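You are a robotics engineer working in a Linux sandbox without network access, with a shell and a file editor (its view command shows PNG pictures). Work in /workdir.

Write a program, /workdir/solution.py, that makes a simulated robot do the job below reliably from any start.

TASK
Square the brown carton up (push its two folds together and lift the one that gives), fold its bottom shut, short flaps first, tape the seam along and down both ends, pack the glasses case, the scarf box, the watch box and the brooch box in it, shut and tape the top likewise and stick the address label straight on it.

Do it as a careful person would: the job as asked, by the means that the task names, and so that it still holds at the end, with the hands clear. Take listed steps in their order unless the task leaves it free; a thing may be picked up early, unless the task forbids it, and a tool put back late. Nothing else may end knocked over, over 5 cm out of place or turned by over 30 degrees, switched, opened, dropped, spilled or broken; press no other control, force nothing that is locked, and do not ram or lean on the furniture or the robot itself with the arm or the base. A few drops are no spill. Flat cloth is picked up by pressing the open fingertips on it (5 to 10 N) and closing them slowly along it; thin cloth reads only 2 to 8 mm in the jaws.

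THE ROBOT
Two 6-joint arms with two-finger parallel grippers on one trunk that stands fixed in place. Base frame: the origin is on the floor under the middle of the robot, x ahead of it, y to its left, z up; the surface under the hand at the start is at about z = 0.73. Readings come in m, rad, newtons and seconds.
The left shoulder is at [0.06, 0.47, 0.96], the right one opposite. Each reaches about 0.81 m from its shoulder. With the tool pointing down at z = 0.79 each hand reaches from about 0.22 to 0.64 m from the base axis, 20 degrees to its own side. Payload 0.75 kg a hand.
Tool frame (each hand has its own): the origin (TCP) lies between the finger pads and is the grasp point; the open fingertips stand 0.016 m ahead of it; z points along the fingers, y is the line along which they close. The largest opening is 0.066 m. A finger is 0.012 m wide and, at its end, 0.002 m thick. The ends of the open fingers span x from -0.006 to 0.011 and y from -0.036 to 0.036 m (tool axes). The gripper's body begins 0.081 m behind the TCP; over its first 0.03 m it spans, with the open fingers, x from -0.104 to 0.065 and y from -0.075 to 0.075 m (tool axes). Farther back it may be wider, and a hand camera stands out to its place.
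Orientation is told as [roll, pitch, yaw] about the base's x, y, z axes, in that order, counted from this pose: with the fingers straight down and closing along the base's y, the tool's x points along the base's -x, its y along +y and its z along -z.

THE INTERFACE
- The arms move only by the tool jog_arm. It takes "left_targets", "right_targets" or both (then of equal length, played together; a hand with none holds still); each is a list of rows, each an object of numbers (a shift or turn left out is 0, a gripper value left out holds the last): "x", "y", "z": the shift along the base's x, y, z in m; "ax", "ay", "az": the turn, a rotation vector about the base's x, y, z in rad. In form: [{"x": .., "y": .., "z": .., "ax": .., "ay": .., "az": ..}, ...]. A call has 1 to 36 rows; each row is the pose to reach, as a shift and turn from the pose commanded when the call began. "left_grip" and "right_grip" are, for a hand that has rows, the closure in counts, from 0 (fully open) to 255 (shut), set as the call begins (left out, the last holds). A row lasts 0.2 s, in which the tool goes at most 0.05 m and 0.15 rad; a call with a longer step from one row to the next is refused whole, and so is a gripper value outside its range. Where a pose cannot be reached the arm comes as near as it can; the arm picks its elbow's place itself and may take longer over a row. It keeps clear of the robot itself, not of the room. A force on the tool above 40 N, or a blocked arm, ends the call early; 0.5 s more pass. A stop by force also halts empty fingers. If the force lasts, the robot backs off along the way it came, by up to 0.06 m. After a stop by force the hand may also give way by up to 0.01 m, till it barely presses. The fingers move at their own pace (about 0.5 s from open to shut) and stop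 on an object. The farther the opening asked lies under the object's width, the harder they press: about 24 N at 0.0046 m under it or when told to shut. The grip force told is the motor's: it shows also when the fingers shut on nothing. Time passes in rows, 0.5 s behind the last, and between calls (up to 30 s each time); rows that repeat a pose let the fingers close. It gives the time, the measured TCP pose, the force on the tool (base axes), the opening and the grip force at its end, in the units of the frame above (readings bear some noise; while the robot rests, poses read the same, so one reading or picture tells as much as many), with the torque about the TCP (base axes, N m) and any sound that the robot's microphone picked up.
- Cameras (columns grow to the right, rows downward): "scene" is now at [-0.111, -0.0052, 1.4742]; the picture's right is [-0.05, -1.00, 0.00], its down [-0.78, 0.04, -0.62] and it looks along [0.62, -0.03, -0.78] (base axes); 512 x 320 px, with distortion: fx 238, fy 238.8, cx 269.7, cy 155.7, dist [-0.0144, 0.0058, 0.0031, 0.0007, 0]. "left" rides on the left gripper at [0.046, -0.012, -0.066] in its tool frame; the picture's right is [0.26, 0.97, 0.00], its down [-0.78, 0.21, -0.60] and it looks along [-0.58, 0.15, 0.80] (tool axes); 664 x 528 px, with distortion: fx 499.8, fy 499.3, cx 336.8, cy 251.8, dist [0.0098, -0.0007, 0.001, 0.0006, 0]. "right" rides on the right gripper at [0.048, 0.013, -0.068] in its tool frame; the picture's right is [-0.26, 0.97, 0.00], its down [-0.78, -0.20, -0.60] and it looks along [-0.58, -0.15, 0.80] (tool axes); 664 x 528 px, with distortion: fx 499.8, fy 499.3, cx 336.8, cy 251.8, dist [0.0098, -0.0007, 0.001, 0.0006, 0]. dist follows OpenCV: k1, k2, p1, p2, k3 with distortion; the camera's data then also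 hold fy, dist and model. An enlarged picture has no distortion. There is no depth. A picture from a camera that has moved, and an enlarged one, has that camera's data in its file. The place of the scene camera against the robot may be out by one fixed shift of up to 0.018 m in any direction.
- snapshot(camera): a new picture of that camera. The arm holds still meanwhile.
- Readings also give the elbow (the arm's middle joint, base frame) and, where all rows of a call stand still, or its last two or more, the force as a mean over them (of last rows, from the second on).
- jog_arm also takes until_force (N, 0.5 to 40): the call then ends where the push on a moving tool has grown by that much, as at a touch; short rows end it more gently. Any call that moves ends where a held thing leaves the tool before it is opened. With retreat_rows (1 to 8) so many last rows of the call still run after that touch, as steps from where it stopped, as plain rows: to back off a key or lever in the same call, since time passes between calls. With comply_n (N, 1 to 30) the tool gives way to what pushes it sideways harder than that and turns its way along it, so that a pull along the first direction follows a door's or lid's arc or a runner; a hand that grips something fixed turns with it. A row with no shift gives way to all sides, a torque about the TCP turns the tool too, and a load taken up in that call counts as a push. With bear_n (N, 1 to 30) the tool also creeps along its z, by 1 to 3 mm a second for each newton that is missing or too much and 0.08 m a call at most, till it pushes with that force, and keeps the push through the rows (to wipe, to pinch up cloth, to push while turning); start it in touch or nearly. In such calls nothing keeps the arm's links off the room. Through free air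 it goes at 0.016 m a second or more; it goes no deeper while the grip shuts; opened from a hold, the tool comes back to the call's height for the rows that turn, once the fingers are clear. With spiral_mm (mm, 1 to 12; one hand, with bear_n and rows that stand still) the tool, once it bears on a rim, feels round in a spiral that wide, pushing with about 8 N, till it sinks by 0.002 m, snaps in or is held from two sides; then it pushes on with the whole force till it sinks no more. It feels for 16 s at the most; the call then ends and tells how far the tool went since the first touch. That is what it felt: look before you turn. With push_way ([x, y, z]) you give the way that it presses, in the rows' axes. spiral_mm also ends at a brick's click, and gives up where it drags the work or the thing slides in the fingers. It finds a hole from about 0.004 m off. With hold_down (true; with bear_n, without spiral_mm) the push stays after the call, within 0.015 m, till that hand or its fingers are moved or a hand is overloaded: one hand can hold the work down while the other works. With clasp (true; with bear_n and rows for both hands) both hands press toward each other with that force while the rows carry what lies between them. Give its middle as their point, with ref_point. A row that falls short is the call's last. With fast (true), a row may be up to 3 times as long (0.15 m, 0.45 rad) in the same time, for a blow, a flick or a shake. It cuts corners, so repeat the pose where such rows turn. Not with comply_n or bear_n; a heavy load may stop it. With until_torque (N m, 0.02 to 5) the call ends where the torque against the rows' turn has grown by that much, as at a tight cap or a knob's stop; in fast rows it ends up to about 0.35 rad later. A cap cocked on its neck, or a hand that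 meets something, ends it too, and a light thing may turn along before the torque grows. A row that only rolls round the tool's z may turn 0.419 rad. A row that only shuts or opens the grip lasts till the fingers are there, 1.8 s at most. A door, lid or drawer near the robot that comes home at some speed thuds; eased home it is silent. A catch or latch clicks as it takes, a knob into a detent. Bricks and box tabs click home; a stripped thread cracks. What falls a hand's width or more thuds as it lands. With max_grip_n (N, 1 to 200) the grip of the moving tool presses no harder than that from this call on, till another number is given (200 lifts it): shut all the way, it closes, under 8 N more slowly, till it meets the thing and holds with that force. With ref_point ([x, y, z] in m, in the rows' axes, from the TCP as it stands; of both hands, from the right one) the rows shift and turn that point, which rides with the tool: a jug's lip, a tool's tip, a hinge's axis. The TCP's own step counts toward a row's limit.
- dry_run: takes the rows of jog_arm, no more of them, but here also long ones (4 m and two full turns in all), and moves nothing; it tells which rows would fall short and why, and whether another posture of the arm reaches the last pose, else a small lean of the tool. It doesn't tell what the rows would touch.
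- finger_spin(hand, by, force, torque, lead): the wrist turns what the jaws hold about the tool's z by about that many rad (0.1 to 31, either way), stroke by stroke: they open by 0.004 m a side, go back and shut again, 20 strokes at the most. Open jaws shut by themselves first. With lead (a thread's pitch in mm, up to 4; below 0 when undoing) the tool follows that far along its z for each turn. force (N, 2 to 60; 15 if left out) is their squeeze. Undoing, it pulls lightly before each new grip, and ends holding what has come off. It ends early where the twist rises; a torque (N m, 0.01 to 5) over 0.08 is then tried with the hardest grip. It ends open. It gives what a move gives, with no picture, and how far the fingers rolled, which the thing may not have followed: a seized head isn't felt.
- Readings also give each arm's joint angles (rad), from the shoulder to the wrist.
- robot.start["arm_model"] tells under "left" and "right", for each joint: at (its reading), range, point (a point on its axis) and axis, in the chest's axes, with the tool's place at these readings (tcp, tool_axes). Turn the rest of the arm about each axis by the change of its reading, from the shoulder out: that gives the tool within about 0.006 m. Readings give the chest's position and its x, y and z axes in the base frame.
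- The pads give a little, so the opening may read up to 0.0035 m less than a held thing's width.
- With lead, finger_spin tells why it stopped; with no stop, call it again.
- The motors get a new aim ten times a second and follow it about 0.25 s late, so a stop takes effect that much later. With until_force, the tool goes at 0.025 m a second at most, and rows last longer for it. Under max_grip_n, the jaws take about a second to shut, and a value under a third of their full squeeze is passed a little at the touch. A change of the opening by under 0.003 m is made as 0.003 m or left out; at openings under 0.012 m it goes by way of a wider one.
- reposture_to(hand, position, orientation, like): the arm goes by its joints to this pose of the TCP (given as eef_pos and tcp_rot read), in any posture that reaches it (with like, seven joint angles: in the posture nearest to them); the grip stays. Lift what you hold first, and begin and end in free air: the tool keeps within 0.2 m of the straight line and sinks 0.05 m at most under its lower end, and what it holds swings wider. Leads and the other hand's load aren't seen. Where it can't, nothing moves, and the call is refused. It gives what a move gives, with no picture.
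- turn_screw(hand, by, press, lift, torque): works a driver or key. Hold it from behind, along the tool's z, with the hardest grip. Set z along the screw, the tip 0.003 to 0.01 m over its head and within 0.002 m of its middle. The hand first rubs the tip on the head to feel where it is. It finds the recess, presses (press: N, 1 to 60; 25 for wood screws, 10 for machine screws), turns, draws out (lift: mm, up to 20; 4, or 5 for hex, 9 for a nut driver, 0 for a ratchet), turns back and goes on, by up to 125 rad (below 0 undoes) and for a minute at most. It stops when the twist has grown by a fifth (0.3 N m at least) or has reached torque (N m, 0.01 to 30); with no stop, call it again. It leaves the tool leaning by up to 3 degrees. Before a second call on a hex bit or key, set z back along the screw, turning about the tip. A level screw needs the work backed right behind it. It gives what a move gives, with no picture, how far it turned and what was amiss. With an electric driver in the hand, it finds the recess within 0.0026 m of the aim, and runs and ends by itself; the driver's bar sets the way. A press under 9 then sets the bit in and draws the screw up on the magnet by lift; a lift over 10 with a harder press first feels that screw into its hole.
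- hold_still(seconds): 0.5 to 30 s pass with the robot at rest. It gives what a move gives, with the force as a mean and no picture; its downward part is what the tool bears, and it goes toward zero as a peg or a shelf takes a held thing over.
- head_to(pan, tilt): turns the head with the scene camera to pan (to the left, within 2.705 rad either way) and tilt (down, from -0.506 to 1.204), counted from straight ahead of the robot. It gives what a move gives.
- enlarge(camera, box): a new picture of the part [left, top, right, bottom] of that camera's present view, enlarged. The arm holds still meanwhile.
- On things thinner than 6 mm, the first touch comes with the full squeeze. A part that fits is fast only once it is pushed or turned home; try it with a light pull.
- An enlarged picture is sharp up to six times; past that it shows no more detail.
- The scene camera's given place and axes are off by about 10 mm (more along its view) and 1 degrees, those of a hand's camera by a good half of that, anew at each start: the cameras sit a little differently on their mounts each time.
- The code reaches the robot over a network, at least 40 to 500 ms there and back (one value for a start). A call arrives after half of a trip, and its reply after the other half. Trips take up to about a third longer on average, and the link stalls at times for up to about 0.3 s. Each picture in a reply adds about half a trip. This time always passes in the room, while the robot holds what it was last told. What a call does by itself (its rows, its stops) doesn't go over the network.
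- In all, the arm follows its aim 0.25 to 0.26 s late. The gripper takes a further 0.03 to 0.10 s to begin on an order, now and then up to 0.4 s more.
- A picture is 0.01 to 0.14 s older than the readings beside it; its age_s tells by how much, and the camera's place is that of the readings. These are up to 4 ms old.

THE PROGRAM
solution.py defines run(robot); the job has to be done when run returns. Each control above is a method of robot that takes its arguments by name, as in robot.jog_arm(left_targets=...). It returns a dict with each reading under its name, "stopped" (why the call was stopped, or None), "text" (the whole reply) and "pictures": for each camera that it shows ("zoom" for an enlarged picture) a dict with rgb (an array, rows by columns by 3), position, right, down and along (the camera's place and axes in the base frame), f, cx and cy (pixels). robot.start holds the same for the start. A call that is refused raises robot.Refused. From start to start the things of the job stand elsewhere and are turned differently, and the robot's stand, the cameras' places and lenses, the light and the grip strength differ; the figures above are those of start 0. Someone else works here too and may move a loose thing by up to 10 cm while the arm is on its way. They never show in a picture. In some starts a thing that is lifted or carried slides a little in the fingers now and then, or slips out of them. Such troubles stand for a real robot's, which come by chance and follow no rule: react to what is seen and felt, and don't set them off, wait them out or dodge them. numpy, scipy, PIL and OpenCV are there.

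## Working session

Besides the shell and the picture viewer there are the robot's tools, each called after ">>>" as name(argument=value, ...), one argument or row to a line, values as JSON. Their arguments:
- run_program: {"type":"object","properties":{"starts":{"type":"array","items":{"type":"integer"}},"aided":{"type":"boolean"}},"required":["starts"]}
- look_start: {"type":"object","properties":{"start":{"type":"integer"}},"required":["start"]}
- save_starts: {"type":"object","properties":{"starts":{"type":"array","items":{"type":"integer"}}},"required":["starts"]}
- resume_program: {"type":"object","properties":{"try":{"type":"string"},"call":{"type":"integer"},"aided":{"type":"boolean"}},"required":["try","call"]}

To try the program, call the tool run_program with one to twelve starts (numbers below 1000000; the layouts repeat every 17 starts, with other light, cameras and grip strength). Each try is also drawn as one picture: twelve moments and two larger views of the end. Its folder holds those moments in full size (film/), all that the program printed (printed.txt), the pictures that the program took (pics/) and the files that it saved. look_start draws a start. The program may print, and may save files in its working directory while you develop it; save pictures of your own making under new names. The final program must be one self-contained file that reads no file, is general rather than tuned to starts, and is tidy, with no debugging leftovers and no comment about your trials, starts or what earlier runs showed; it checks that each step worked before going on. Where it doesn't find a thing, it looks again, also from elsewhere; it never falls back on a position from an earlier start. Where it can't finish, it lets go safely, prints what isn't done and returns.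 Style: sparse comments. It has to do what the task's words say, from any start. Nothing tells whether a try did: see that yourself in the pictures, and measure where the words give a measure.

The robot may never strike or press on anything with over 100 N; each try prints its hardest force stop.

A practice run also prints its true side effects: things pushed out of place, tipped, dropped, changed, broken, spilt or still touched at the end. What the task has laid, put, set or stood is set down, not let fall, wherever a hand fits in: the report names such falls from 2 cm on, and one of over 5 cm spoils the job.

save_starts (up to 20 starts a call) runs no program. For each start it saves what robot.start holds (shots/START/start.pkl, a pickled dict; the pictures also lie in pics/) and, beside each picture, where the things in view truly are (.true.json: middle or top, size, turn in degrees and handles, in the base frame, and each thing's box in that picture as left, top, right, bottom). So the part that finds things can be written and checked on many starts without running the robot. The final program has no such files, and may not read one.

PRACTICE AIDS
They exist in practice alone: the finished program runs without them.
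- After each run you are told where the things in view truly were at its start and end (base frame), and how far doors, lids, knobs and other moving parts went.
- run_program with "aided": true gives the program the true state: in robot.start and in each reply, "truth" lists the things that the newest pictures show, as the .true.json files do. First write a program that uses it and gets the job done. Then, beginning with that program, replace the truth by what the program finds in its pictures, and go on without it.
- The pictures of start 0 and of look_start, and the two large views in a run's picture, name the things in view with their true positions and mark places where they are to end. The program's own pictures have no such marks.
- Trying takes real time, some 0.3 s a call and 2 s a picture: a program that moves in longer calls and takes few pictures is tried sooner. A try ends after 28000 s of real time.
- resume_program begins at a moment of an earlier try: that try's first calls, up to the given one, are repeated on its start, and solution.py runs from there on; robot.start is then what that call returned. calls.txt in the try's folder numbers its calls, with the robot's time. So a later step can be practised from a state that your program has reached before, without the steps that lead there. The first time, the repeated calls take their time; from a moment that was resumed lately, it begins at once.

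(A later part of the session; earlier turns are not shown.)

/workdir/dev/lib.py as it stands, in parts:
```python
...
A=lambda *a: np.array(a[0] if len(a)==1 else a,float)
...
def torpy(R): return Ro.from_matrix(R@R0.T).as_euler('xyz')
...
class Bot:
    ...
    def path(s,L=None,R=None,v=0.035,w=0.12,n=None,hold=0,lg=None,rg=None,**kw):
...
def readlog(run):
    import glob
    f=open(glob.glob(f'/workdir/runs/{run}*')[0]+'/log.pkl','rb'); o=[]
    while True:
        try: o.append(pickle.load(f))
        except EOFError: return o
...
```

View /workdir/v/a.png

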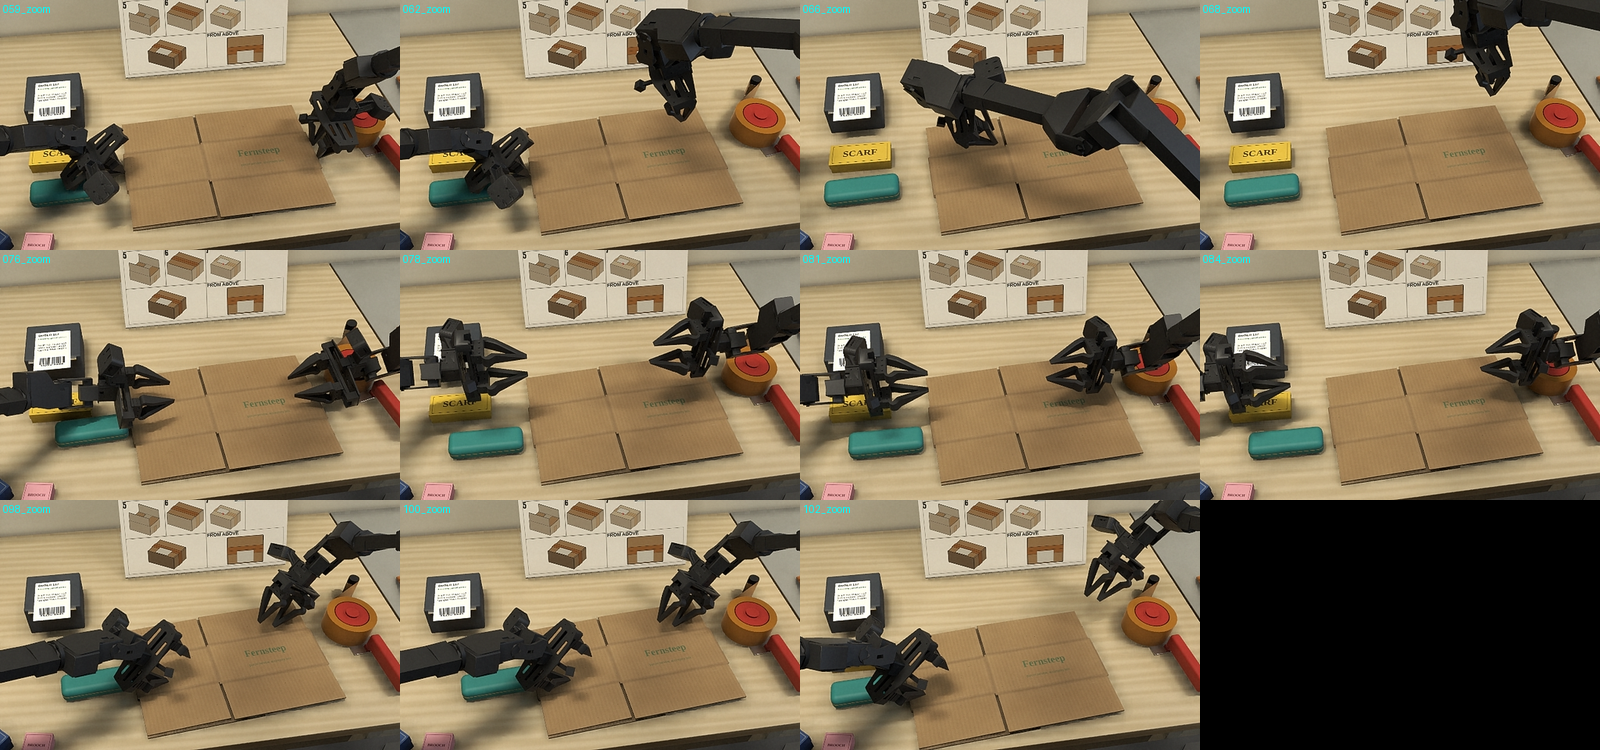

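```bash
cd /workdir; grep -v '>>' runs/011_start1/printed.txt | cut -c1-150 | sed 's/back B.*left wall/lw/; s/right B.*//' | head -40; python3 - <<'E'
import sys; sys.path.insert(0,'/workdir/dev')
from lib import *
for c,r in readlog('011')[:14]:
    print(r['time'],*[f"{h[0]} {c[h][0].round(3)} {np.degrees(torpy(c[h][1])).round()} m {A(r[h+'_eef_pos']).round(3)} F{A(r[h+'_force']).round()}" for h in ('left','right')])
E
```

```text
[4] touch l p=[ 0.432 -0.002 0.753] e=[0 0 0] er=[0 0 0] F=[ 1 -2 2] w=0.0
[6] touch r p=[ 0.439 -0.451 0.745] e=[0 0 0] er=[0 0 0] F=[2 0 3] w=0.0348
[7] 3 l p=[ 0.428 -0.007 0.748] e=[ 7 5 13] er=[-0 -0 1] F=[-11 16 17] w=0.0
[7] 3 r p=[ 0.433 -0.436 0.745] e=[-3 -2 -2] er=[-0 1 -0] F=[ 1 -1 -1] w=0.035
   carton [0.44, -0.14, 0.732] -91.0 0 lw:2 
[10] 6 l p=[ 0.432 -0.009 0.748] e=[17 12 10] er=[ 0 -0 2] F=[-2 11 10] w=0.0
[10] 6 r p=[ 0.434 -0.438 0.745] e=[ -3 -13 -5] er=[-1 1 -1] F=[ 2 -7 -3] w=0.035
   carton [0.44, -0.14, 0.732] -91.0 0 lw:2 
[12] 9 l p=[ 0.433 -0.01  0.748] e=[26 21 7] er=[ 0 -0 3] F=[ 0 12 8] w=0.0
[12] 9 r p=[ 0.432 -0.438 0.747] e=[ -3 -23 -7] er=[-1 1 -1] F=[ 2 -13 -4] w=0.035
   carton [0.44, -0.141, 0.732] -92.0 0 lw:3 
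[14] 12 l p=[ 0.433 -0.01  0.748] e=[35 30 3] er=[ 1 -0 3] F=[-2 17 10] w=0.0
[14] 12 r p=[ 0.432 -0.438 0.751] e=[ -3 -32 -6] er=[-2 1 -1] F=[ 1 -17 -2] w=0.035
   carton [0.441, -0.141, 0.732] -92.0 0 lw:4 
[16] 15 l p=[ 0.433 -0.01  0.748] e=[43 39 0] er=[ 2 -0 4] F=[-5 25 11] w=0.0
[16] 15 r p=[ 0.432 -0.438 0.752] e=[ -2 -41 -8] er=[-2 1 -2] F=[ 1 -21 -3] w=0.035
   carton [0.441, -0.14, 0.732] -92.0 0 lw:5 
[18] 18 l p=[ 0.434 -0.01  0.748] e=[52 48 -4] er=[2 0 5] F=[-3 27 9] w=0.0
[18] 18 r p=[ 0.434 -0.437 0.756] e=[ 1 -50 -8] er=[-2 1 -2] F=[ 1 -26 -1] w=0.035
   carton [0.442, -0.14, 0.732] -92.0 0 lw:6 
[20] 21 l p=[ 0.436 -0.01  0.748] e=[0 0 0] er=[0 0 0] F=[-2 1 1] w=0.0
[20] 21 r p=[ 0.433 -0.438 0.76 ] e=[0 0 0] er=[0 0 0] F=[-0 -1 0] w=0.035
   carton [0.444, -0.14, 0.732] -91.0 0 lw:2 
5.1 l [ 0.437 -0.003  0.843] [-33.   0.   0.] m [0.432 0.001 0.841] F[-4.  4.  2.] r [ 0.437 -0.452  0.846] [  0.   0. -90.] m [ 0.437 -0.45   0.852] F[-1.  1.  2.]
6.5 l [ 0.437 -0.003  0.773] [-33.   0.   0.] m [ 0.434 -0.002  0.777] F[0. 0. 1.] r [ 0.437 -0.452  0.846] [  0.   0. -90.] m [ 0.437 -0.45   0.851] F[ 0. -0.  1.]
8.7 l [ 0.432 -0.002  0.753] [-33.   0.   1.] m [ 0.432 -0.002  0.753] F[ 1. -2.  2.] r [ 0.437 -0.452  0.846] [  0.   0. -90.] m [ 0.437 -0.45   0.851] F[2. 0. 0.]
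10.0 l [ 0.432 -0.002  0.753] [-33.   0.   1.] m [ 0.431 -0.001  0.753] F[-1.  0.  1.] r [ 0.437 -0.452  0.776] [  0.   0. -90.] m [ 0.439 -0.451  0.787] F[2. 0. 1.]
13.0 l [ 0.432 -0.002  0.753] [-33.   0.   1.] m [ 0.431 -0.001  0.753] F[ 2. -2.  0.] r [ 0.439 -0.451  0.745] [  1.  -1. -90.] m [ 0.439 -0.451  0.745] F[2. 0. 3.]
14.5 l [ 0.422 -0.012  0.734] [-31.   1.  -2.] m [ 0.428 -0.007  0.748] F[-11.  16.  17.] r [ 0.437 -0.433  0.748] [  0.   1. -90.] m [ 0.433 -0.436  0.745] F[ 1. -1. -1.]
17.0 l [ 0.414 -0.021  0.738] [-32.   1.  -2.] m [ 0.432 -0.009  0.748] F[-2. 11. 10.] r [ 0.436 -0.424  0.751] [  0.   1. -90.] m [ 0.434 -0.438  0.745] F[ 2. -7. -3.]
19.0 l [ 0.406 -0.031  0.741] [-33.   1.  -3.] m [ 0.433 -0.01   0.748] F[ 0. 12.  8.] r [ 0.436 -0.415  0.754] [  0.   2. -89.] m [ 0.432 -0.438  0.747] F[  2. -13.  -4.]
20.9 l [ 0.398 -0.04   0.745] [-33.   1.  -3.] m [ 0.433 -0.01   0.748] F[-2. 17. 10.] r [ 0.435 -0.406  0.757] [  0.   3. -89.] m [ 0.432 -0.438  0.751] F[  1. -17.  -2.]
22.9 l [ 0.39  -0.049  0.748] [-34.   2.  -3.] m [ 0.433 -0.01   0.748] F[-5. 25. 11.] r [ 0.434 -0.397  0.761] [  0.   3. -89.] m [ 0.432 -0.438  0.752] F[  1. -21.  -3.]
25.0 l [ 0.382 -0.058  0.752] [-35.   2.  -4.] m [ 0.434 -0.01   0.748] F[-3. 27.  9.] r [ 0.433 -0.387  0.764] [  0.   4. -89.] m [ 0.434 -0.437  0.756] F[  1. -26.  -1.]
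27.3 l [ 0.436 -0.01   0.748] [-33.   2.   1.] m [ 0.436 -0.01   0.748] F[-2.  1.  1.] r [ 0.433 -0.438  0.76 ] [ -1.   2. -91.] m [ 0.433 -0.438  0.76 ] F[-0. -1.  0.]
```

```bash
cd /workdir; head -3 runs/013_start1/calls.txt; python3 - <<'E'
import sys; sys.path.insert(0,'/workdir/dev')
from lib import *
for run in ('012','013','014','015'):
  print(run)
  for c,r in readlog(run)[:9]:
    print(r['time'],*[f"{h[0]} {c[h][0].round(3)} m {A(r[h+'_eef_pos']).round(3)} F{A(r[h+'_force']).round()}" for h in ('left','right')],np.degrees(torpy(c['right'][1])).round())
E
grep carton runs/013_start1/printed.txt | sed 's/back B.*left wall/lw/; s/right B.*//' | tr '\n' ' '; grep carton runs/012_start1/printed.txt | sed 's/back B.*left wall/lw/; s/right B.*//' | tr '\n' ' '
```

```text
1 1.4 s head_to
2 5.1 s jog_arm
3 6.5 s jog_arm
012
22.7 l [ 0.438 -0.012  0.748] m [ 0.438 -0.012  0.748] F[ 3. -3.  1.] r [ 0.436 -0.44   0.759] m [ 0.436 -0.44   0.759] F[ 0. -2.  2.] [ -0.   1. -91.]
24.3 l [ 0.411 -0.03   0.743] m [ 0.42  -0.026  0.748] F[ 5. -3.  4.] r [ 0.435 -0.41   0.783] m [ 0.428 -0.41   0.773] F[ 1.  0. -2.] [ -0.   2. -89.]
25.7 l [ 0.419 -0.021  0.74 ] m [ 0.42  -0.025  0.748] F[-0. -2.  6.] r [ 0.435 -0.401  0.824] m [ 0.429 -0.402  0.812] F[-0. -1. -3.] [ -0.   2. -90.]
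28.3 l [ 0.421 -0.017  0.739] m [ 0.42  -0.025  0.748] F[ 5. -6.  4.] r [ 0.434 -0.377  0.859] m [ 0.428 -0.378  0.846] F[-2.  0. -3.] [ -0.   1. -90.]
30.3 l [ 0.424 -0.014  0.737] m [ 0.419 -0.024  0.748] F[ 4. -8.  5.] r [ 0.434 -0.345  0.885] m [ 0.431 -0.346  0.873] F[ 0.  0. -4.] [ -0.   1. -90.]
32.3 l [ 0.424 -0.014  0.737] m [ 0.419 -0.024  0.748] F[ 2. -5.  5.] r [ 0.433 -0.304  0.902] m [ 0.431 -0.305  0.895] F[-3. -0. -2.] [ -0.   1. -90.]
34.1 l [ 0.424 -0.014  0.737] m [ 0.419 -0.024  0.748] F[ 3. -5.  5.] r [ 0.432 -0.275  0.907] m [ 0.429 -0.274  0.904] F[-4. -2. -1.] [ -0.   1. -90.]
36.3 l [ 0.424 -0.014  0.737] m [ 0.42  -0.024  0.748] F[ 2. -6.  4.] r [ 0.437 -0.334  0.904] m [ 0.437 -0.333  0.896] F[ 5.  2. -1.] [ -0.   1. -90.]
38.5 l [ 0.424 -0.014  0.737] m [ 0.42  -0.023  0.748] F[ 2. -4.  5.] r [ 0.437 -0.385  0.874] m [ 0.437 -0.384  0.87 ] F[4. 1. 0.] [ -0.   1. -90.]
013
22.2 l [ 0.403 -0.039  0.747] m [ 0.435 -0.01   0.748] F[ 1. 14.  6.] r [ 0.435 -0.406  0.763] m [ 0.432 -0.438  0.756] F[  2. -15.  -4.] [  0.   2. -89.]
23.4 l [ 0.411 -0.03   0.743] m [ 0.435 -0.01   0.748] F[-4. 14.  7.] r [ 0.435 -0.41   0.783] m [ 0.43  -0.436  0.775] F[  0. -13.  -3.] [ -0.   2. -89.]
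24.9 l [ 0.419 -0.021  0.74 ] m [ 0.435 -0.01   0.748] F[-2. 10.  8.] r [ 0.435 -0.401  0.824] m [ 0.432 -0.423  0.816] F[-1. -9. -0.] [ -0.   2. -90.]
27.4 l [ 0.421 -0.017  0.739] m [ 0.437 -0.008  0.748] F[-3.  9.  7.] r [ 0.434 -0.377  0.859] m [ 0.433 -0.398  0.853] F[-1. -9.  1.] [ -0.   1. -90.]
29.4 l [ 0.424 -0.014  0.737] m [ 0.437 -0.008  0.748] F[-1.  4.  7.] r [ 0.434 -0.345  0.885] m [ 0.437 -0.365  0.884] F[-2. -8.  6.] [ -0.   1. -90.]
31.4 l [ 0.424 -0.014  0.737] m [ 0.437 -0.008  0.748] F[-2.  6.  9.] r [ 0.433 -0.304  0.902] m [ 0.434 -0.312  0.903] F[-3. -3.  3.] [ -0.   1. -90.]
33.2 l [ 0.424 -0.014  0.737] m [ 0.437 -0.008  0.748] F[-1.  7.  7.] r [ 0.432 -0.275  0.907] m [ 0.436 -0.293  0.908] F[-3. -8.  2.] [ -0.   1. -90.]
35.4 l [ 0.424 -0.014  0.737] m [ 0.437 -0.008  0.748] F[-0.  4.  8.] r [ 0.437 -0.334  0.904] m [ 0.437 -0.334  0.899] F[ 5.  1. -1.] [ -0.   1. -90.]
37.6 l [ 0.424 -0.014  0.737] m [ 0.437 -0.008  0.748] F[0. 5. 8.] r [ 0.437 -0.385  0.874] m [ 0.436 -0.385  0.873] F[4. 1. 0.] [ -0.   1. -90.]
014
98.0 l [ 0.424 -0.014  0.737] m [ 0.437 -0.008  0.748] F[-0.  4.  9.] r [ 0.437 -0.344  0.914] m [ 0.437 -0.343  0.909] F[5. 2. 0.] [ -0.   1. -90.]
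100.2 l [ 0.424 -0.014  0.737] m [ 0.437 -0.008  0.748] F[-0.  5.  8.] r [ 0.437 -0.395  0.884] m [ 0.437 -0.394  0.884] F[3. 1. 0.] [ -0.   1. -90.]
102.4 l [ 0.424 -0.014  0.737] m [ 0.437 -0.008  0.748] F[-0.  6.  9.] r [ 0.437 -0.433  0.839] m [ 0.439 -0.432  0.843] F[0. 0. 2.] [ -0.   1. -90.]
104.2 l [ 0.424 -0.014  0.737] m [ 0.437 -0.008  0.748] F[-0.  5.  9.] r [ 0.437 -0.446  0.812] m [ 0.438 -0.445  0.816] F[1. 0. 2.] [ -0.   1. -90.]
015
36.0 l [ 0.424 -0.014  0.737] m [ 0.438 -0.008  0.748] F[0. 3. 7.] r [ 0.428 -0.275  0.9  ] m [ 0.438 -0.287  0.912] F[-0. -6. 14.] [ -2. -23. -89.]
38.0 l [0.424 0.086 0.887] m [0.427 0.084 0.882] F[ 5. -3. -2.] r [ 0.428 -0.275  0.9  ] m [ 0.431 -0.277  0.905] F[ 0. -1.  3.] [ -2. -23. -89.]
39.9 l [0.424 0.186 0.987] m [0.431 0.182 0.985] F[ 5. -3. -0.] r [ 0.428 -0.275  0.9  ] m [ 0.431 -0.277  0.904] F[ 0. -2.  2.] [ -2. -23. -89.]
42.5 l [0.424 0.186 0.987] m [0.43  0.182 0.986] F[ 3. -1. -1.] r [ 0.431 -0.242  0.891] m [ 0.43  -0.244  0.891] F[-4. -5.  0.] [ -2. -29. -89.]
44.7 l [0.424 0.186 0.987] m [0.43  0.182 0.986] F[ 4. -1. -1.] r [ 0.434 -0.206  0.874] m [ 0.432 -0.21   0.873] F[-4. -5.  1.] [ -1. -34. -89.]
47.0 l [0.424 0.186 0.987] m [0.43  0.182 0.986] F[ 3. -1. -1.] r [ 0.434 -0.173  0.846] m [ 0.438 -0.178  0.852] F[-7. -8.  9.] [ -1. -39. -89.]
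49.0 l [0.424 0.186 0.987] m [0.43  0.182 0.986] F[ 3. -1. -1.] r [ 0.435 -0.157  0.823] m [ 0.445 -0.167  0.846] F[-12. -17.  24.] [ -1. -40. -89.]
51.8 l [0.424 0.186 0.987] m [0.43  0.182 0.987] F[ 3. -2. -0.] r [ 0.435 -0.207  0.879] m [ 0.434 -0.207  0.868] F[ 5.  6. -1.] [ -1. -35. -90.]
54.7 l [0.424 0.186 0.987] m [0.429 0.182 0.987] F[ 1. -1. -1.] r [ 0.437 -0.276  0.911] m [ 0.436 -0.275  0.904] F[ 6.  5. -1.] [  0. -30. -90.]
   carton [0.442, -0.141, 0.732] -92.0 0 lw:6    carton [0.442, -0.141, 0.732] -92.0 0 lw:12    carton [0.442, -0.14, 0.732] -92.0 0 lw:27     carton [0.441, -0.14, 0.732] -92.0 0 lw:42     carton [0.442, -0.14, 0.732] -92.0 0 lw:58     carton [0.44, -0.141, 0.733] -92.0 0 lw:78     carton [0.442, -0.172, 0.732] -91.0 0 lw:96     carton [0.443, -0.14, 0.732] -89.0 0 lw:70     carton [0.442, -0.14, 0.732] -90.0 0 lw:49     carton [0.442, -0.14, 0.732] -90.0 0 lw:30     carton [0.445, -0.142, 0.733] -92.0 1 lw:5    carton [0.438, -0.155, 0.732] -86.0 0 lw:2    carton [0.438, -0.154, 0.732] -86.0 0 lw:2     carton [0.438, -0.154, 0.732] -86.0 0 lw:2     carton [0.438, -0.153, 0.732] -86.0 0 lw:2     carton [0.438, -0.153, 0.732] -86.0 0 lw:2     carton [0.438, -0.153, 0.732] -86.0 0 lw:2     carton [0.438, -0.153, 0.732] -86.0 0 lw:2     carton [0.438, -0.152, 0.732] -86.0 0 lw:2     carton [0.438, -0.152, 0.732] -86.0 0 lw:2  
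```

```bash
cd /workdir; ls src dev runs
```

```text
dev:
__pycache__
cal.py
env.py
fit1.py
fit2.py
fitk.py
kin.py
last.sh
lib.py
mont.py
optcal.py
orth.py
overview.py
step.py
tcal.py

runs:
002_start1
003_start1
004_start1
005_start1
006_start1
007_start1
008_start1
009_start1
010_start1
011_start1
012_start1
013_start1
014_start1
015_start1
016_start1
017_start1
018_start1
019_start1
020_start1
020_start3
021_start1
022_start1

src:
10_geometry.py
20_rig.py
30_calibration.py
50_carton.py
```

```bash
cd /workdir; cat src/10_geometry.py src/20_rig.py
```

```text
"""Squares, folds, tapes, packs and labels a carton with two arms."""
import cv2
import numpy as np
from scipy.optimize import least_squares, minimize
from scipy.spatial.transform import Rotation

HANDS = ("left", "right")
SIDE = {"left": 1, "right": -1}
TABLE = 0.73
X, Y, Z = np.eye(3)
DOWN = np.diag([-1.0, 1.0, -1.0])
rad = np.radians


class Failed(Exception):
    """A step did not work and trying again has not helped."""


def vec(*a):
    return np.array(a[0] if len(a) == 1 else a, float)


def norm(v):
    return float(np.linalg.norm(v))


def unit(v):
    return vec(v) / norm(v)


def wrap(a, period=2 * np.pi):
    return (a + period / 2) % period - period / 2


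def heading(a):
    return vec(np.cos(a), np.sin(a), 0)


def bearing(v):
    return float(np.arctan2(v[1], v[0]))


def turn(v):
    return Rotation.from_rotvec(v).as_matrix()


def rotvec(R):
    return Rotation.from_matrix(R).as_rotvec()


def spin(axis, a):
    """Rotation matrices about base axis 0, 1 or 2."""
    a = np.asarray(a, float)
    R = np.zeros(a.shape + (3, 3))
    i, j = (axis + 1) % 3, (axis + 2) % 3
    R[..., axis, axis] = 1
    R[..., i, i] = R[..., j, j] = np.cos(a)
    R[..., j, i] = np.sin(a)
    R[..., i, j] = -np.sin(a)
    return R


def rx(a):
    return spin(0, a)


def ry(a):
    return spin(1, a)


def rz(a):
    return spin(2, a)


def facing(z, x):
    """Tool axes with the fingers along z and the tool's x as near x as can be."""
    z = unit(z)
    x = unit(x - z * (x @ z))
    return np.c_[x, np.cross(z, x), z]


def tip_at(point, R):
    return point - 0.016 * R[:, 2], R


def between(a, b, t):
    return a[0] + (b[0] - a[0]) * t, turn(rotvec(b[1] @ a[1].T) * t) @ a[1]


# Arm kinematics

LOWER = vec(-3.054, -1.815, 0.035, -3.054, 0.15, -3.054)
UPPER = vec(3.054, 1.2217, 3.106, 3.054, 2.199, 3.054)
STIFFNESS = vec(62, 220, 200, 20, 40, 15)
UPPER_ARM = vec(0.0595, 0, 0.3)


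def shoulder(hand):
    return vec(0.06, 0.47 * SIDE[hand], 0.96)


def chain(hand, q):
    """TCP, tool axes, elbow and wrist for one or many sets of joint angles."""
    q, s = np.asarray(q), -SIDE[hand]
    R = rz(s * q[..., 0]) @ ry(q[..., 1])
    elbow = shoulder(hand) + R @ UPPER_ARM
    R = R @ ry(q[..., 2])
    wrist = elbow + 0.3 * R[..., 2]
    R = R @ rz(s * q[..., 3]) @ ry(q[..., 4]) @ rz(s * q[..., 5])
    return wrist + 0.2 * R[..., 2], R, elbow, wrist


def forward(hand, q):
    return chain(hand, q)[:2]


def inverse(hand, p, R):
    """Joint angles for a pose; the arm is stretched toward one that is too far."""
    w = p - 0.2 * R[:, 2] - shoulder(hand)
    link, kink = norm(UPPER_ARM), np.arctan2(UPPER_ARM[0], UPPER_ARM[2])
    bend = np.arccos(np.clip((w @ w - link ** 2 - 0.09) / (0.6 * link), -1, 1))
    lean = np.arctan2(norm(w[:2]), w[2]) - np.arctan2(0.3 * np.sin(bend), link + 0.3 * np.cos(bend))
    M = (rz(bearing(w)) @ ry(lean + bend)).T @ R
    s = -SIDE[hand]
    return vec(s * bearing(w), lean - kink, bend + kink, s * np.arctan2(M[1, 2], M[0, 2]),
               np.arccos(np.clip(M[2, 2], -1, 1)), s * np.arctan2(M[2, 1], -M[2, 0]))


def slack(hand, pose):
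    """How far, in rad, the nearest joint is from its end or the arm from being stretched."""
    q = inverse(hand, *pose)
    return min((q - LOWER).min(), (UPPER - q).min(), (q[2] - 0.33) / 2)


def pressing(hand, pose, force, point=None):
    """The pose to command so that the soft arm, held at this pose, exerts this force."""
    q = inverse(hand, *pose)
    p, R = forward(hand, q)
    local = np.zeros(3) if point is None else R.T @ (point - p)
    ps, Rs = forward(hand, q + np.eye(6) * 1e-5)
    torque = (ps + Rs @ local - p - R @ local) @ force / 1e-5
    return forward(hand, q + torque / STIFFNESS)


# Clearance: the arm is a set of balls, the room a set of upright boxes

HAND_BALLS = vec([(0, s * y, z, r) for s in (-1, 1) for y, z, r in
                  ((0.028, 0.006, 0.012), (0.034, -0.02, 0.018), (0.04, -0.05, 0.026), (0.05, -0.1, 0.03))]
                 + [(0, 0, -0.1, 0.035), (-0.05, 0, -0.1, 0.03), (-0.08, 0, -0.1, 0.028),
                    (0.046, 0, -0.072, 0.024), (0, 0, -0.15, 0.042), (0, 0, -0.2, 0.042)])


def balls(hand, q, load=()):
    p, R, elbow, wrist = chain(hand, np.atleast_2d(q))
    local = np.vstack([HAND_BALLS, *load])
    t = np.linspace(0, 0.85, 6)[:, None]
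    centres = np.concatenate([p[:, None] + np.einsum("nij,kj->nki", R, local[:, :3]),
                              elbow[:, None] + t * (wrist - elbow)[:, None]], 1)
    return centres, np.r_[local[:, 3], np.full(len(t), 0.04)]


def block(centre, yaw, half_x, half_y, top):
    return vec(centre[0], centre[1], yaw, half_x, half_y, top)


def gap_to_blocks(centres, radii, blocks):
    b = vec(blocks)
    d = centres[..., None, :2] - b[:, :2]
    c, s = np.cos(b[:, 2]), np.sin(b[:, 2])
    out = np.stack([abs(d[..., 0] * c + d[..., 1] * s) - b[:, 3], abs(d[..., 1] * c - d[..., 0] * s) - b[:, 4],
                    centres[..., None, 2] - b[:, 5]])
    gap = np.linalg.norm(np.maximum(out, 0), axis=0) + np.minimum(out.max(0), 0)
    return (gap.min(-1) - radii).min(-1)


def gap_between(a, b):
    d = np.linalg.norm(a[0][:, :, None] - b[0][:, None], axis=-1) - a[1][:, None] - b[1]
    return d.min((1, 2))


def joint_line(points, step):
    out = [points[0][None]]
        n = int(abs(b - a).max() / step) + 1
        out.append(a + (b - a) * np.arange(1, n + 1)[:, None] / n)
    return np.vstack(out)


# Cameras

class View:
    """A picture with the place and axes (right, down, along) of its camera."""

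    def __init__(self, picture):
        self.rgb = np.ascontiguousarray(picture["rgb"], np.uint8)
        self.place = vec(picture["position"])
        u, _, v = np.linalg.svd(np.c_[picture["right"], picture["down"], picture["along"]])
        self.axes = u @ v
        self.focal = vec(picture["f"], picture.get("fy", picture["f"]))
        self.middle = vec(picture["cx"], picture["cy"])
        self.dist = vec(picture.get("dist", np.zeros(5)))

    def pixel(self, points):
        d = (np.asarray(points, float) - self.place) @ self.axes
        x, y = np.moveaxis(np.clip(d[..., :2] / np.maximum(d[..., 2:], 1e-3), -2, 2), -1, 0)
        k1, k2, p1, p2, k3 = self.dist
        r = x * x + y * y
        g = 1 + k1 * r + k2 * r ** 2 + k3 * r ** 3
        bent = [x * g + 2 * p1 * x * y + p2 * (r + 2 * x * x), y * g + 2 * p2 * x * y + p1 * (r + 2 * y * y)]
        return np.stack(bent, -1) * self.focal + self.middle

    def sees(self, points, margin=2):
        uv = self.pixel(points)
        return ((uv > margin) & (uv < vec(self.rgb.shape[1::-1]) - 1 - margin)).all(-1)

    def sample(self, grid, image=None):
        uv = self.pixel(grid).astype(np.float32)
        return cv2.remap(self.rgb if image is None else image, uv[..., 0], uv[..., 1], cv2.INTER_LINEAR)


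def plane(origin, down, right, rows, cols):
    return origin + np.arange(rows)[:, None, None] * down + np.arange(cols)[:, None] * right


# Motion

ROOM = {"table": block((0, 0), 0, 3, 3, TABLE), "platform": block((-0.83, 0), 0, 1, 1, 0.85),
        "mast": block((-1, 0), 0, 1, 0.25, 2), "back": block((1.66, 0), 0, 1, 3, 0.98),
        "left base": block((0.06, 0.47), 0, 0.06, 0.06, 0.98), "right base": block((0.06, -0.47), 0, 0.06, 0.06, 0.98)}
PARK = {"left": (vec(0.32, 0.5, 1.02), DOWN), "right": (vec(0.3, -0.64, 1.02), DOWN)}


class Rig:
    """Moves the arms in true coordinates and takes pictures with corrected cameras."""

    def __init__(self, robot):
        self.robot, self.now = robot, robot.start
        self.offset = {h: np.zeros(6) for h in HANDS}
        self.askew = {c: np.zeros(6) for c in HANDS + ("scene",)}
        self.sent = {h: self.reading(h) for h in HANDS}
        self.aim = dict(self.sent)
        self.trim = {h: np.zeros(6) for h in HANDS}
        self.unsure = set(HANDS)
        self.load = {h: () for h in HANDS}
        self.blocks = dict(ROOM, clutter=block((0, 0), 0, 3, 3, 0.82))
        self.mount, self.overview = {}, None
        for h in HANDS:
            view, (p, R) = View(robot.start["pictures"][h]), self.reading(h)
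            self.mount[h] = R.T @ (view.place - p), R.T @ view.axes

    def reading(self, hand):
        return vec(self.now[hand + "_eef_pos"]), Rotation.from_euler("xyz", self.now[hand + "_tcp_rot"]).as_matrix() @ DOWN

    def joints(self, hand):
        return np.delete(vec(self.now[hand + "_joint angles"]), 2) + self.offset[hand]

    def pose(self, hand):
        return forward(hand, self.joints(hand))

    def width(self, hand):
        return self.now[hand + "_gripper_width"]

    def as_read(self, hand, pose):
        p, R = forward(hand, inverse(hand, *pose) - self.offset[hand])
        return p + self.trim[hand][:3], turn(self.trim[hand][3:]) @ R

    def as_true(self, hand, pose):
        p, R = pose[0] - self.trim[hand][:3], turn(-self.trim[hand][3:]) @ pose[1]
        return forward(hand, inverse(hand, p, R) + self.offset[hand])

    def follow(self, ways, speed=0.03, swing=0.12, rest=0, grips=None, **options):
        """Leads the hands through equally long lists of poses. Tells why they stopped early, if they did."""
        rows = {h: [self.sent[h]] for h in ways}
        for poses in zip(*ways.values()):
            legs = {h: (rows[h][-1], self.as_read(h, pose)) for h, pose in zip(ways, poses)}
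            n = 1 + int(max(max(norm(b[0] - a[0]) / speed, norm(rotvec(b[1] @ a[1].T)) / swing) for a, b in legs.values()))
            for h, (a, b) in legs.items():
                rows[h] += [between(a, b, (i + 1) / n) for i in range(n)]
        rows = {h: r[1:] + r[-1:] * rest for h, r in rows.items()}
        for h, opening in (grips or {}).items():
            options[h + "_grip"] = int(round(255 * (1 - np.clip(opening / 0.066, 0, 1))))
        while any(rows.values()):
            n = min(next((i for i, (_, R) in enumerate(r) if i == 36 or norm(rotvec(R @ self.sent[h][1].T)) > 2.8), len(r))
                    for h, r in rows.items())
            for h, r in rows.items():
                p0, R0 = self.sent[h]
                options[h + "_targets"] = [dict(zip(("x", "y", "z", "ax", "ay", "az"), np.r_[p - p0, rotvec(R @ R0.T)].tolist()))
                                           for p, R in r[:n]]
            self.now = self.robot.jog_arm(**options)
            why = self.now["stopped"] or ("out of reach" if "out of reach" in self.now["text"] else None)
            if why:
                for h in ways:
                    self.sent[h] = self.reading(h)
                    self.aim[h] = self.as_true(h, self.sent[h])
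                    self.unsure.add(h)
                return why
            for h, r in rows.items():
                self.sent[h], rows[h] = r[n - 1], r[n:]
        for h, way in ways.items():
            self.aim[h] = way[-1]
        return None

    def line(self, hand, *poses, grip=None, **options):
        return self.follow({hand: poses}, grips=None if grip is None else {hand: grip}, **options)

    def shift(self, hand, by, **options):
        return self.line(hand, (self.aim[hand][0] + by, self.aim[hand][1]), **options)

    def grip(self, hand, opening, rest=3, **options):
        self.line(hand, self.aim[hand], grip=opening, rest=rest, **options)
        return self.width(hand)

    def settle(self, *hands, within=0.0025):
        """Takes out what friction and sag leave between the aimed and the reached pose."""
        for _ in range(4):
            misses = {h: np.r_[self.aim[h][0] - self.pose(h)[0], rotvec(self.aim[h][1] @ self.pose(h)[1].T)] for h in hands}
            off = [h for h in hands if norm(misses[h][:3]) > within or norm(misses[h][3:]) > 12 * within]
            if not off:
                return
            for h in off:
                self.trim[h] = np.clip(self.trim[h] + misses[h], -vec(1, 1, 1, 4, 4, 4) * 0.025, vec(1, 1, 1, 4, 4, 4) * 0.025)
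            self.follow({h: [self.aim[h]] for h in off}, rest=1)

    def resync(self, hand):
        """After a stop the commanded pose is not known exactly, so it is set anew."""
        p, R = self.reading(hand)
        try:
            self.now = self.robot.reposture_to(hand=hand, position=p.tolist(), orientation=list(self.now[hand + "_tcp_rot"]),
                                               like=list(self.now[hand + "_joint angles"]))
        except self.robot.Refused:
            return
        self.sent[hand], self.trim[hand] = (p, R), np.zeros(6)
        self.aim[hand] = self.as_true(hand, (p, R))
        self.unsure.discard(hand)

    def route(self, hand, goal, beside):
        other = HANDS[1 - HANDS.index(hand)]
        still = balls(other, beside, self.load[other])
        start = inverse(hand, *self.aim[hand])

        def gaps(q):
            moving = balls(hand, q, self.load[hand])
            return np.minimum(gap_to_blocks(*moving, list(self.blocks.values())), gap_between(moving, still))

        ends, rng = gaps(vec(start, goal)) - 0.004, np.random.default_rng(0)
        up = vec(0, -0.25, 0, 0, 0, 0)
        tries = [[start + up * a, goal + up * b] for a, b in ((0, 0), (0, 1), (1, 0), (1, 1), (2, 1), (1, 2), (2, 2))]
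        for spread in np.linspace(0.1, 0.9, 500):
            tries.append([start + (goal - start) * t + up + rng.normal(0, spread, 6) for t in (0.25, 0.75)])
        for vias in tries:
            q = joint_line([start, *[v if norm(v - e) == 0 else np.clip(v, LOWER + 0.12, UPPER - 0.12)
                                     for v, e in zip(vias, (start, goal))], goal], 0.035)
            need = np.minimum(np.minimum(ends[0] + 0.08 * abs(q - start).max(1), ends[1] + 0.08 * abs(q - goal).max(1)), 0.02)
            if q[:, 2].min() > min(0.33, start[2], goal[2]) - 0.01 and (gaps(q) > need).all():
                return q
        raise Failed(f"no free way for the {hand} arm")

    def travel(self, goals, pace=1.0, grips=None, **options):
        """Brings hands to poses through free air, by their joints."""
        for h in self.unsure & set(goals):
            self.resync(h)
        at, routes = {h: inverse(h, *self.aim[h]) for h in HANDS}, {}
        for h, pose in goals.items():
            at[h] = inverse(h, *pose)
            routes[h] = self.route(h, at[h], at[HANDS[1 - HANDS.index(h)]])
            self.trim[h] = np.zeros(6)
        n, timed = 1, {}
        for h, q in routes.items():
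            p, R = forward(h, q)
            cost = np.max([np.linalg.norm(np.diff(p, axis=0), axis=1) / 0.043, abs(np.diff(q, axis=0)).max(1) / 0.17,
                           Rotation.from_matrix(R[1:] @ R[:-1].transpose(0, 2, 1)).magnitude() / 0.135], 0)
            timed[h] = np.r_[0, np.cumsum(cost + 1e-9)] / pace
            n = max(n, int(timed[h][-1]) + 1)
        rows = {h: np.c_[tuple(np.interp(np.linspace(0, t[-1], n + 1)[1:], t, c) for c in routes[h].T)] for h, t in timed.items()}
        together = len(rows) == 1 or gap_between(*[balls(h, rows[h], self.load[h]) for h in HANDS]).min() > 0.02
        for group in [list(rows)] if together else [[h] for h in rows]:
            why = self.follow({h: list(zip(*forward(h, rows[h]))) for h in group}, speed=0.049, swing=0.148, rest=1,
                              grips={h: g for h, g in (grips or {}).items() if h in group}, **options)
            if why:
                return why
        return None

    def go(self, hand, pose, grip=None, **options):
        return self.travel({hand: pose}, grips=None if grip is None else {hand: grip}, **options)

    def park(self, *hands):
        self.travel({h: PARK[h] for h in hands})

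    def camera(self, name, given, offset=None, askew=None):
        """Where a camera truly is. Given is its told place and axes or, on a hand, the arm's read joints."""
        e = self.askew[name] if askew is None else askew
        if name == "scene":
            return given[0] + e[:3], turn(e[3:]) @ given[1]
        p, R = forward(name, given + (self.offset[name] if offset is None else offset))
        return p + R @ (self.mount[name][0] + e[:3]), R @ turn(e[3:]) @ self.mount[name][1]

    def corrected(self, name, picture):
        view = View(picture)
        view.name, view.given = name, (view.place, view.axes)
        if name != "scene":
            R = view.axes @ self.mount[name][1].T
            view.given = inverse(name, view.place - R @ self.mount[name][0], R)
        view.place, view.axes = self.camera(name, view.given)
        return view

    def look(self, name):
        return self.corrected(name, self.robot.snapshot(camera=name)["pictures"][name])

    def zoom(self, point, times):
        """An enlarged picture of the scene camera round a point."""
        if self.overview is None:
            self.overview = self.look("scene")
        size = vec(self.overview.rgb.shape[1::-1])
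        half = size / times / 2
        uv = np.clip(self.overview.pixel(point), half, size - 1 - half)
        reply = self.robot.enlarge(camera="scene", box=[int(v) for v in np.r_[uv - half, uv + half]])
        return self.corrected("scene", reply["pictures"]["zoom"])
```

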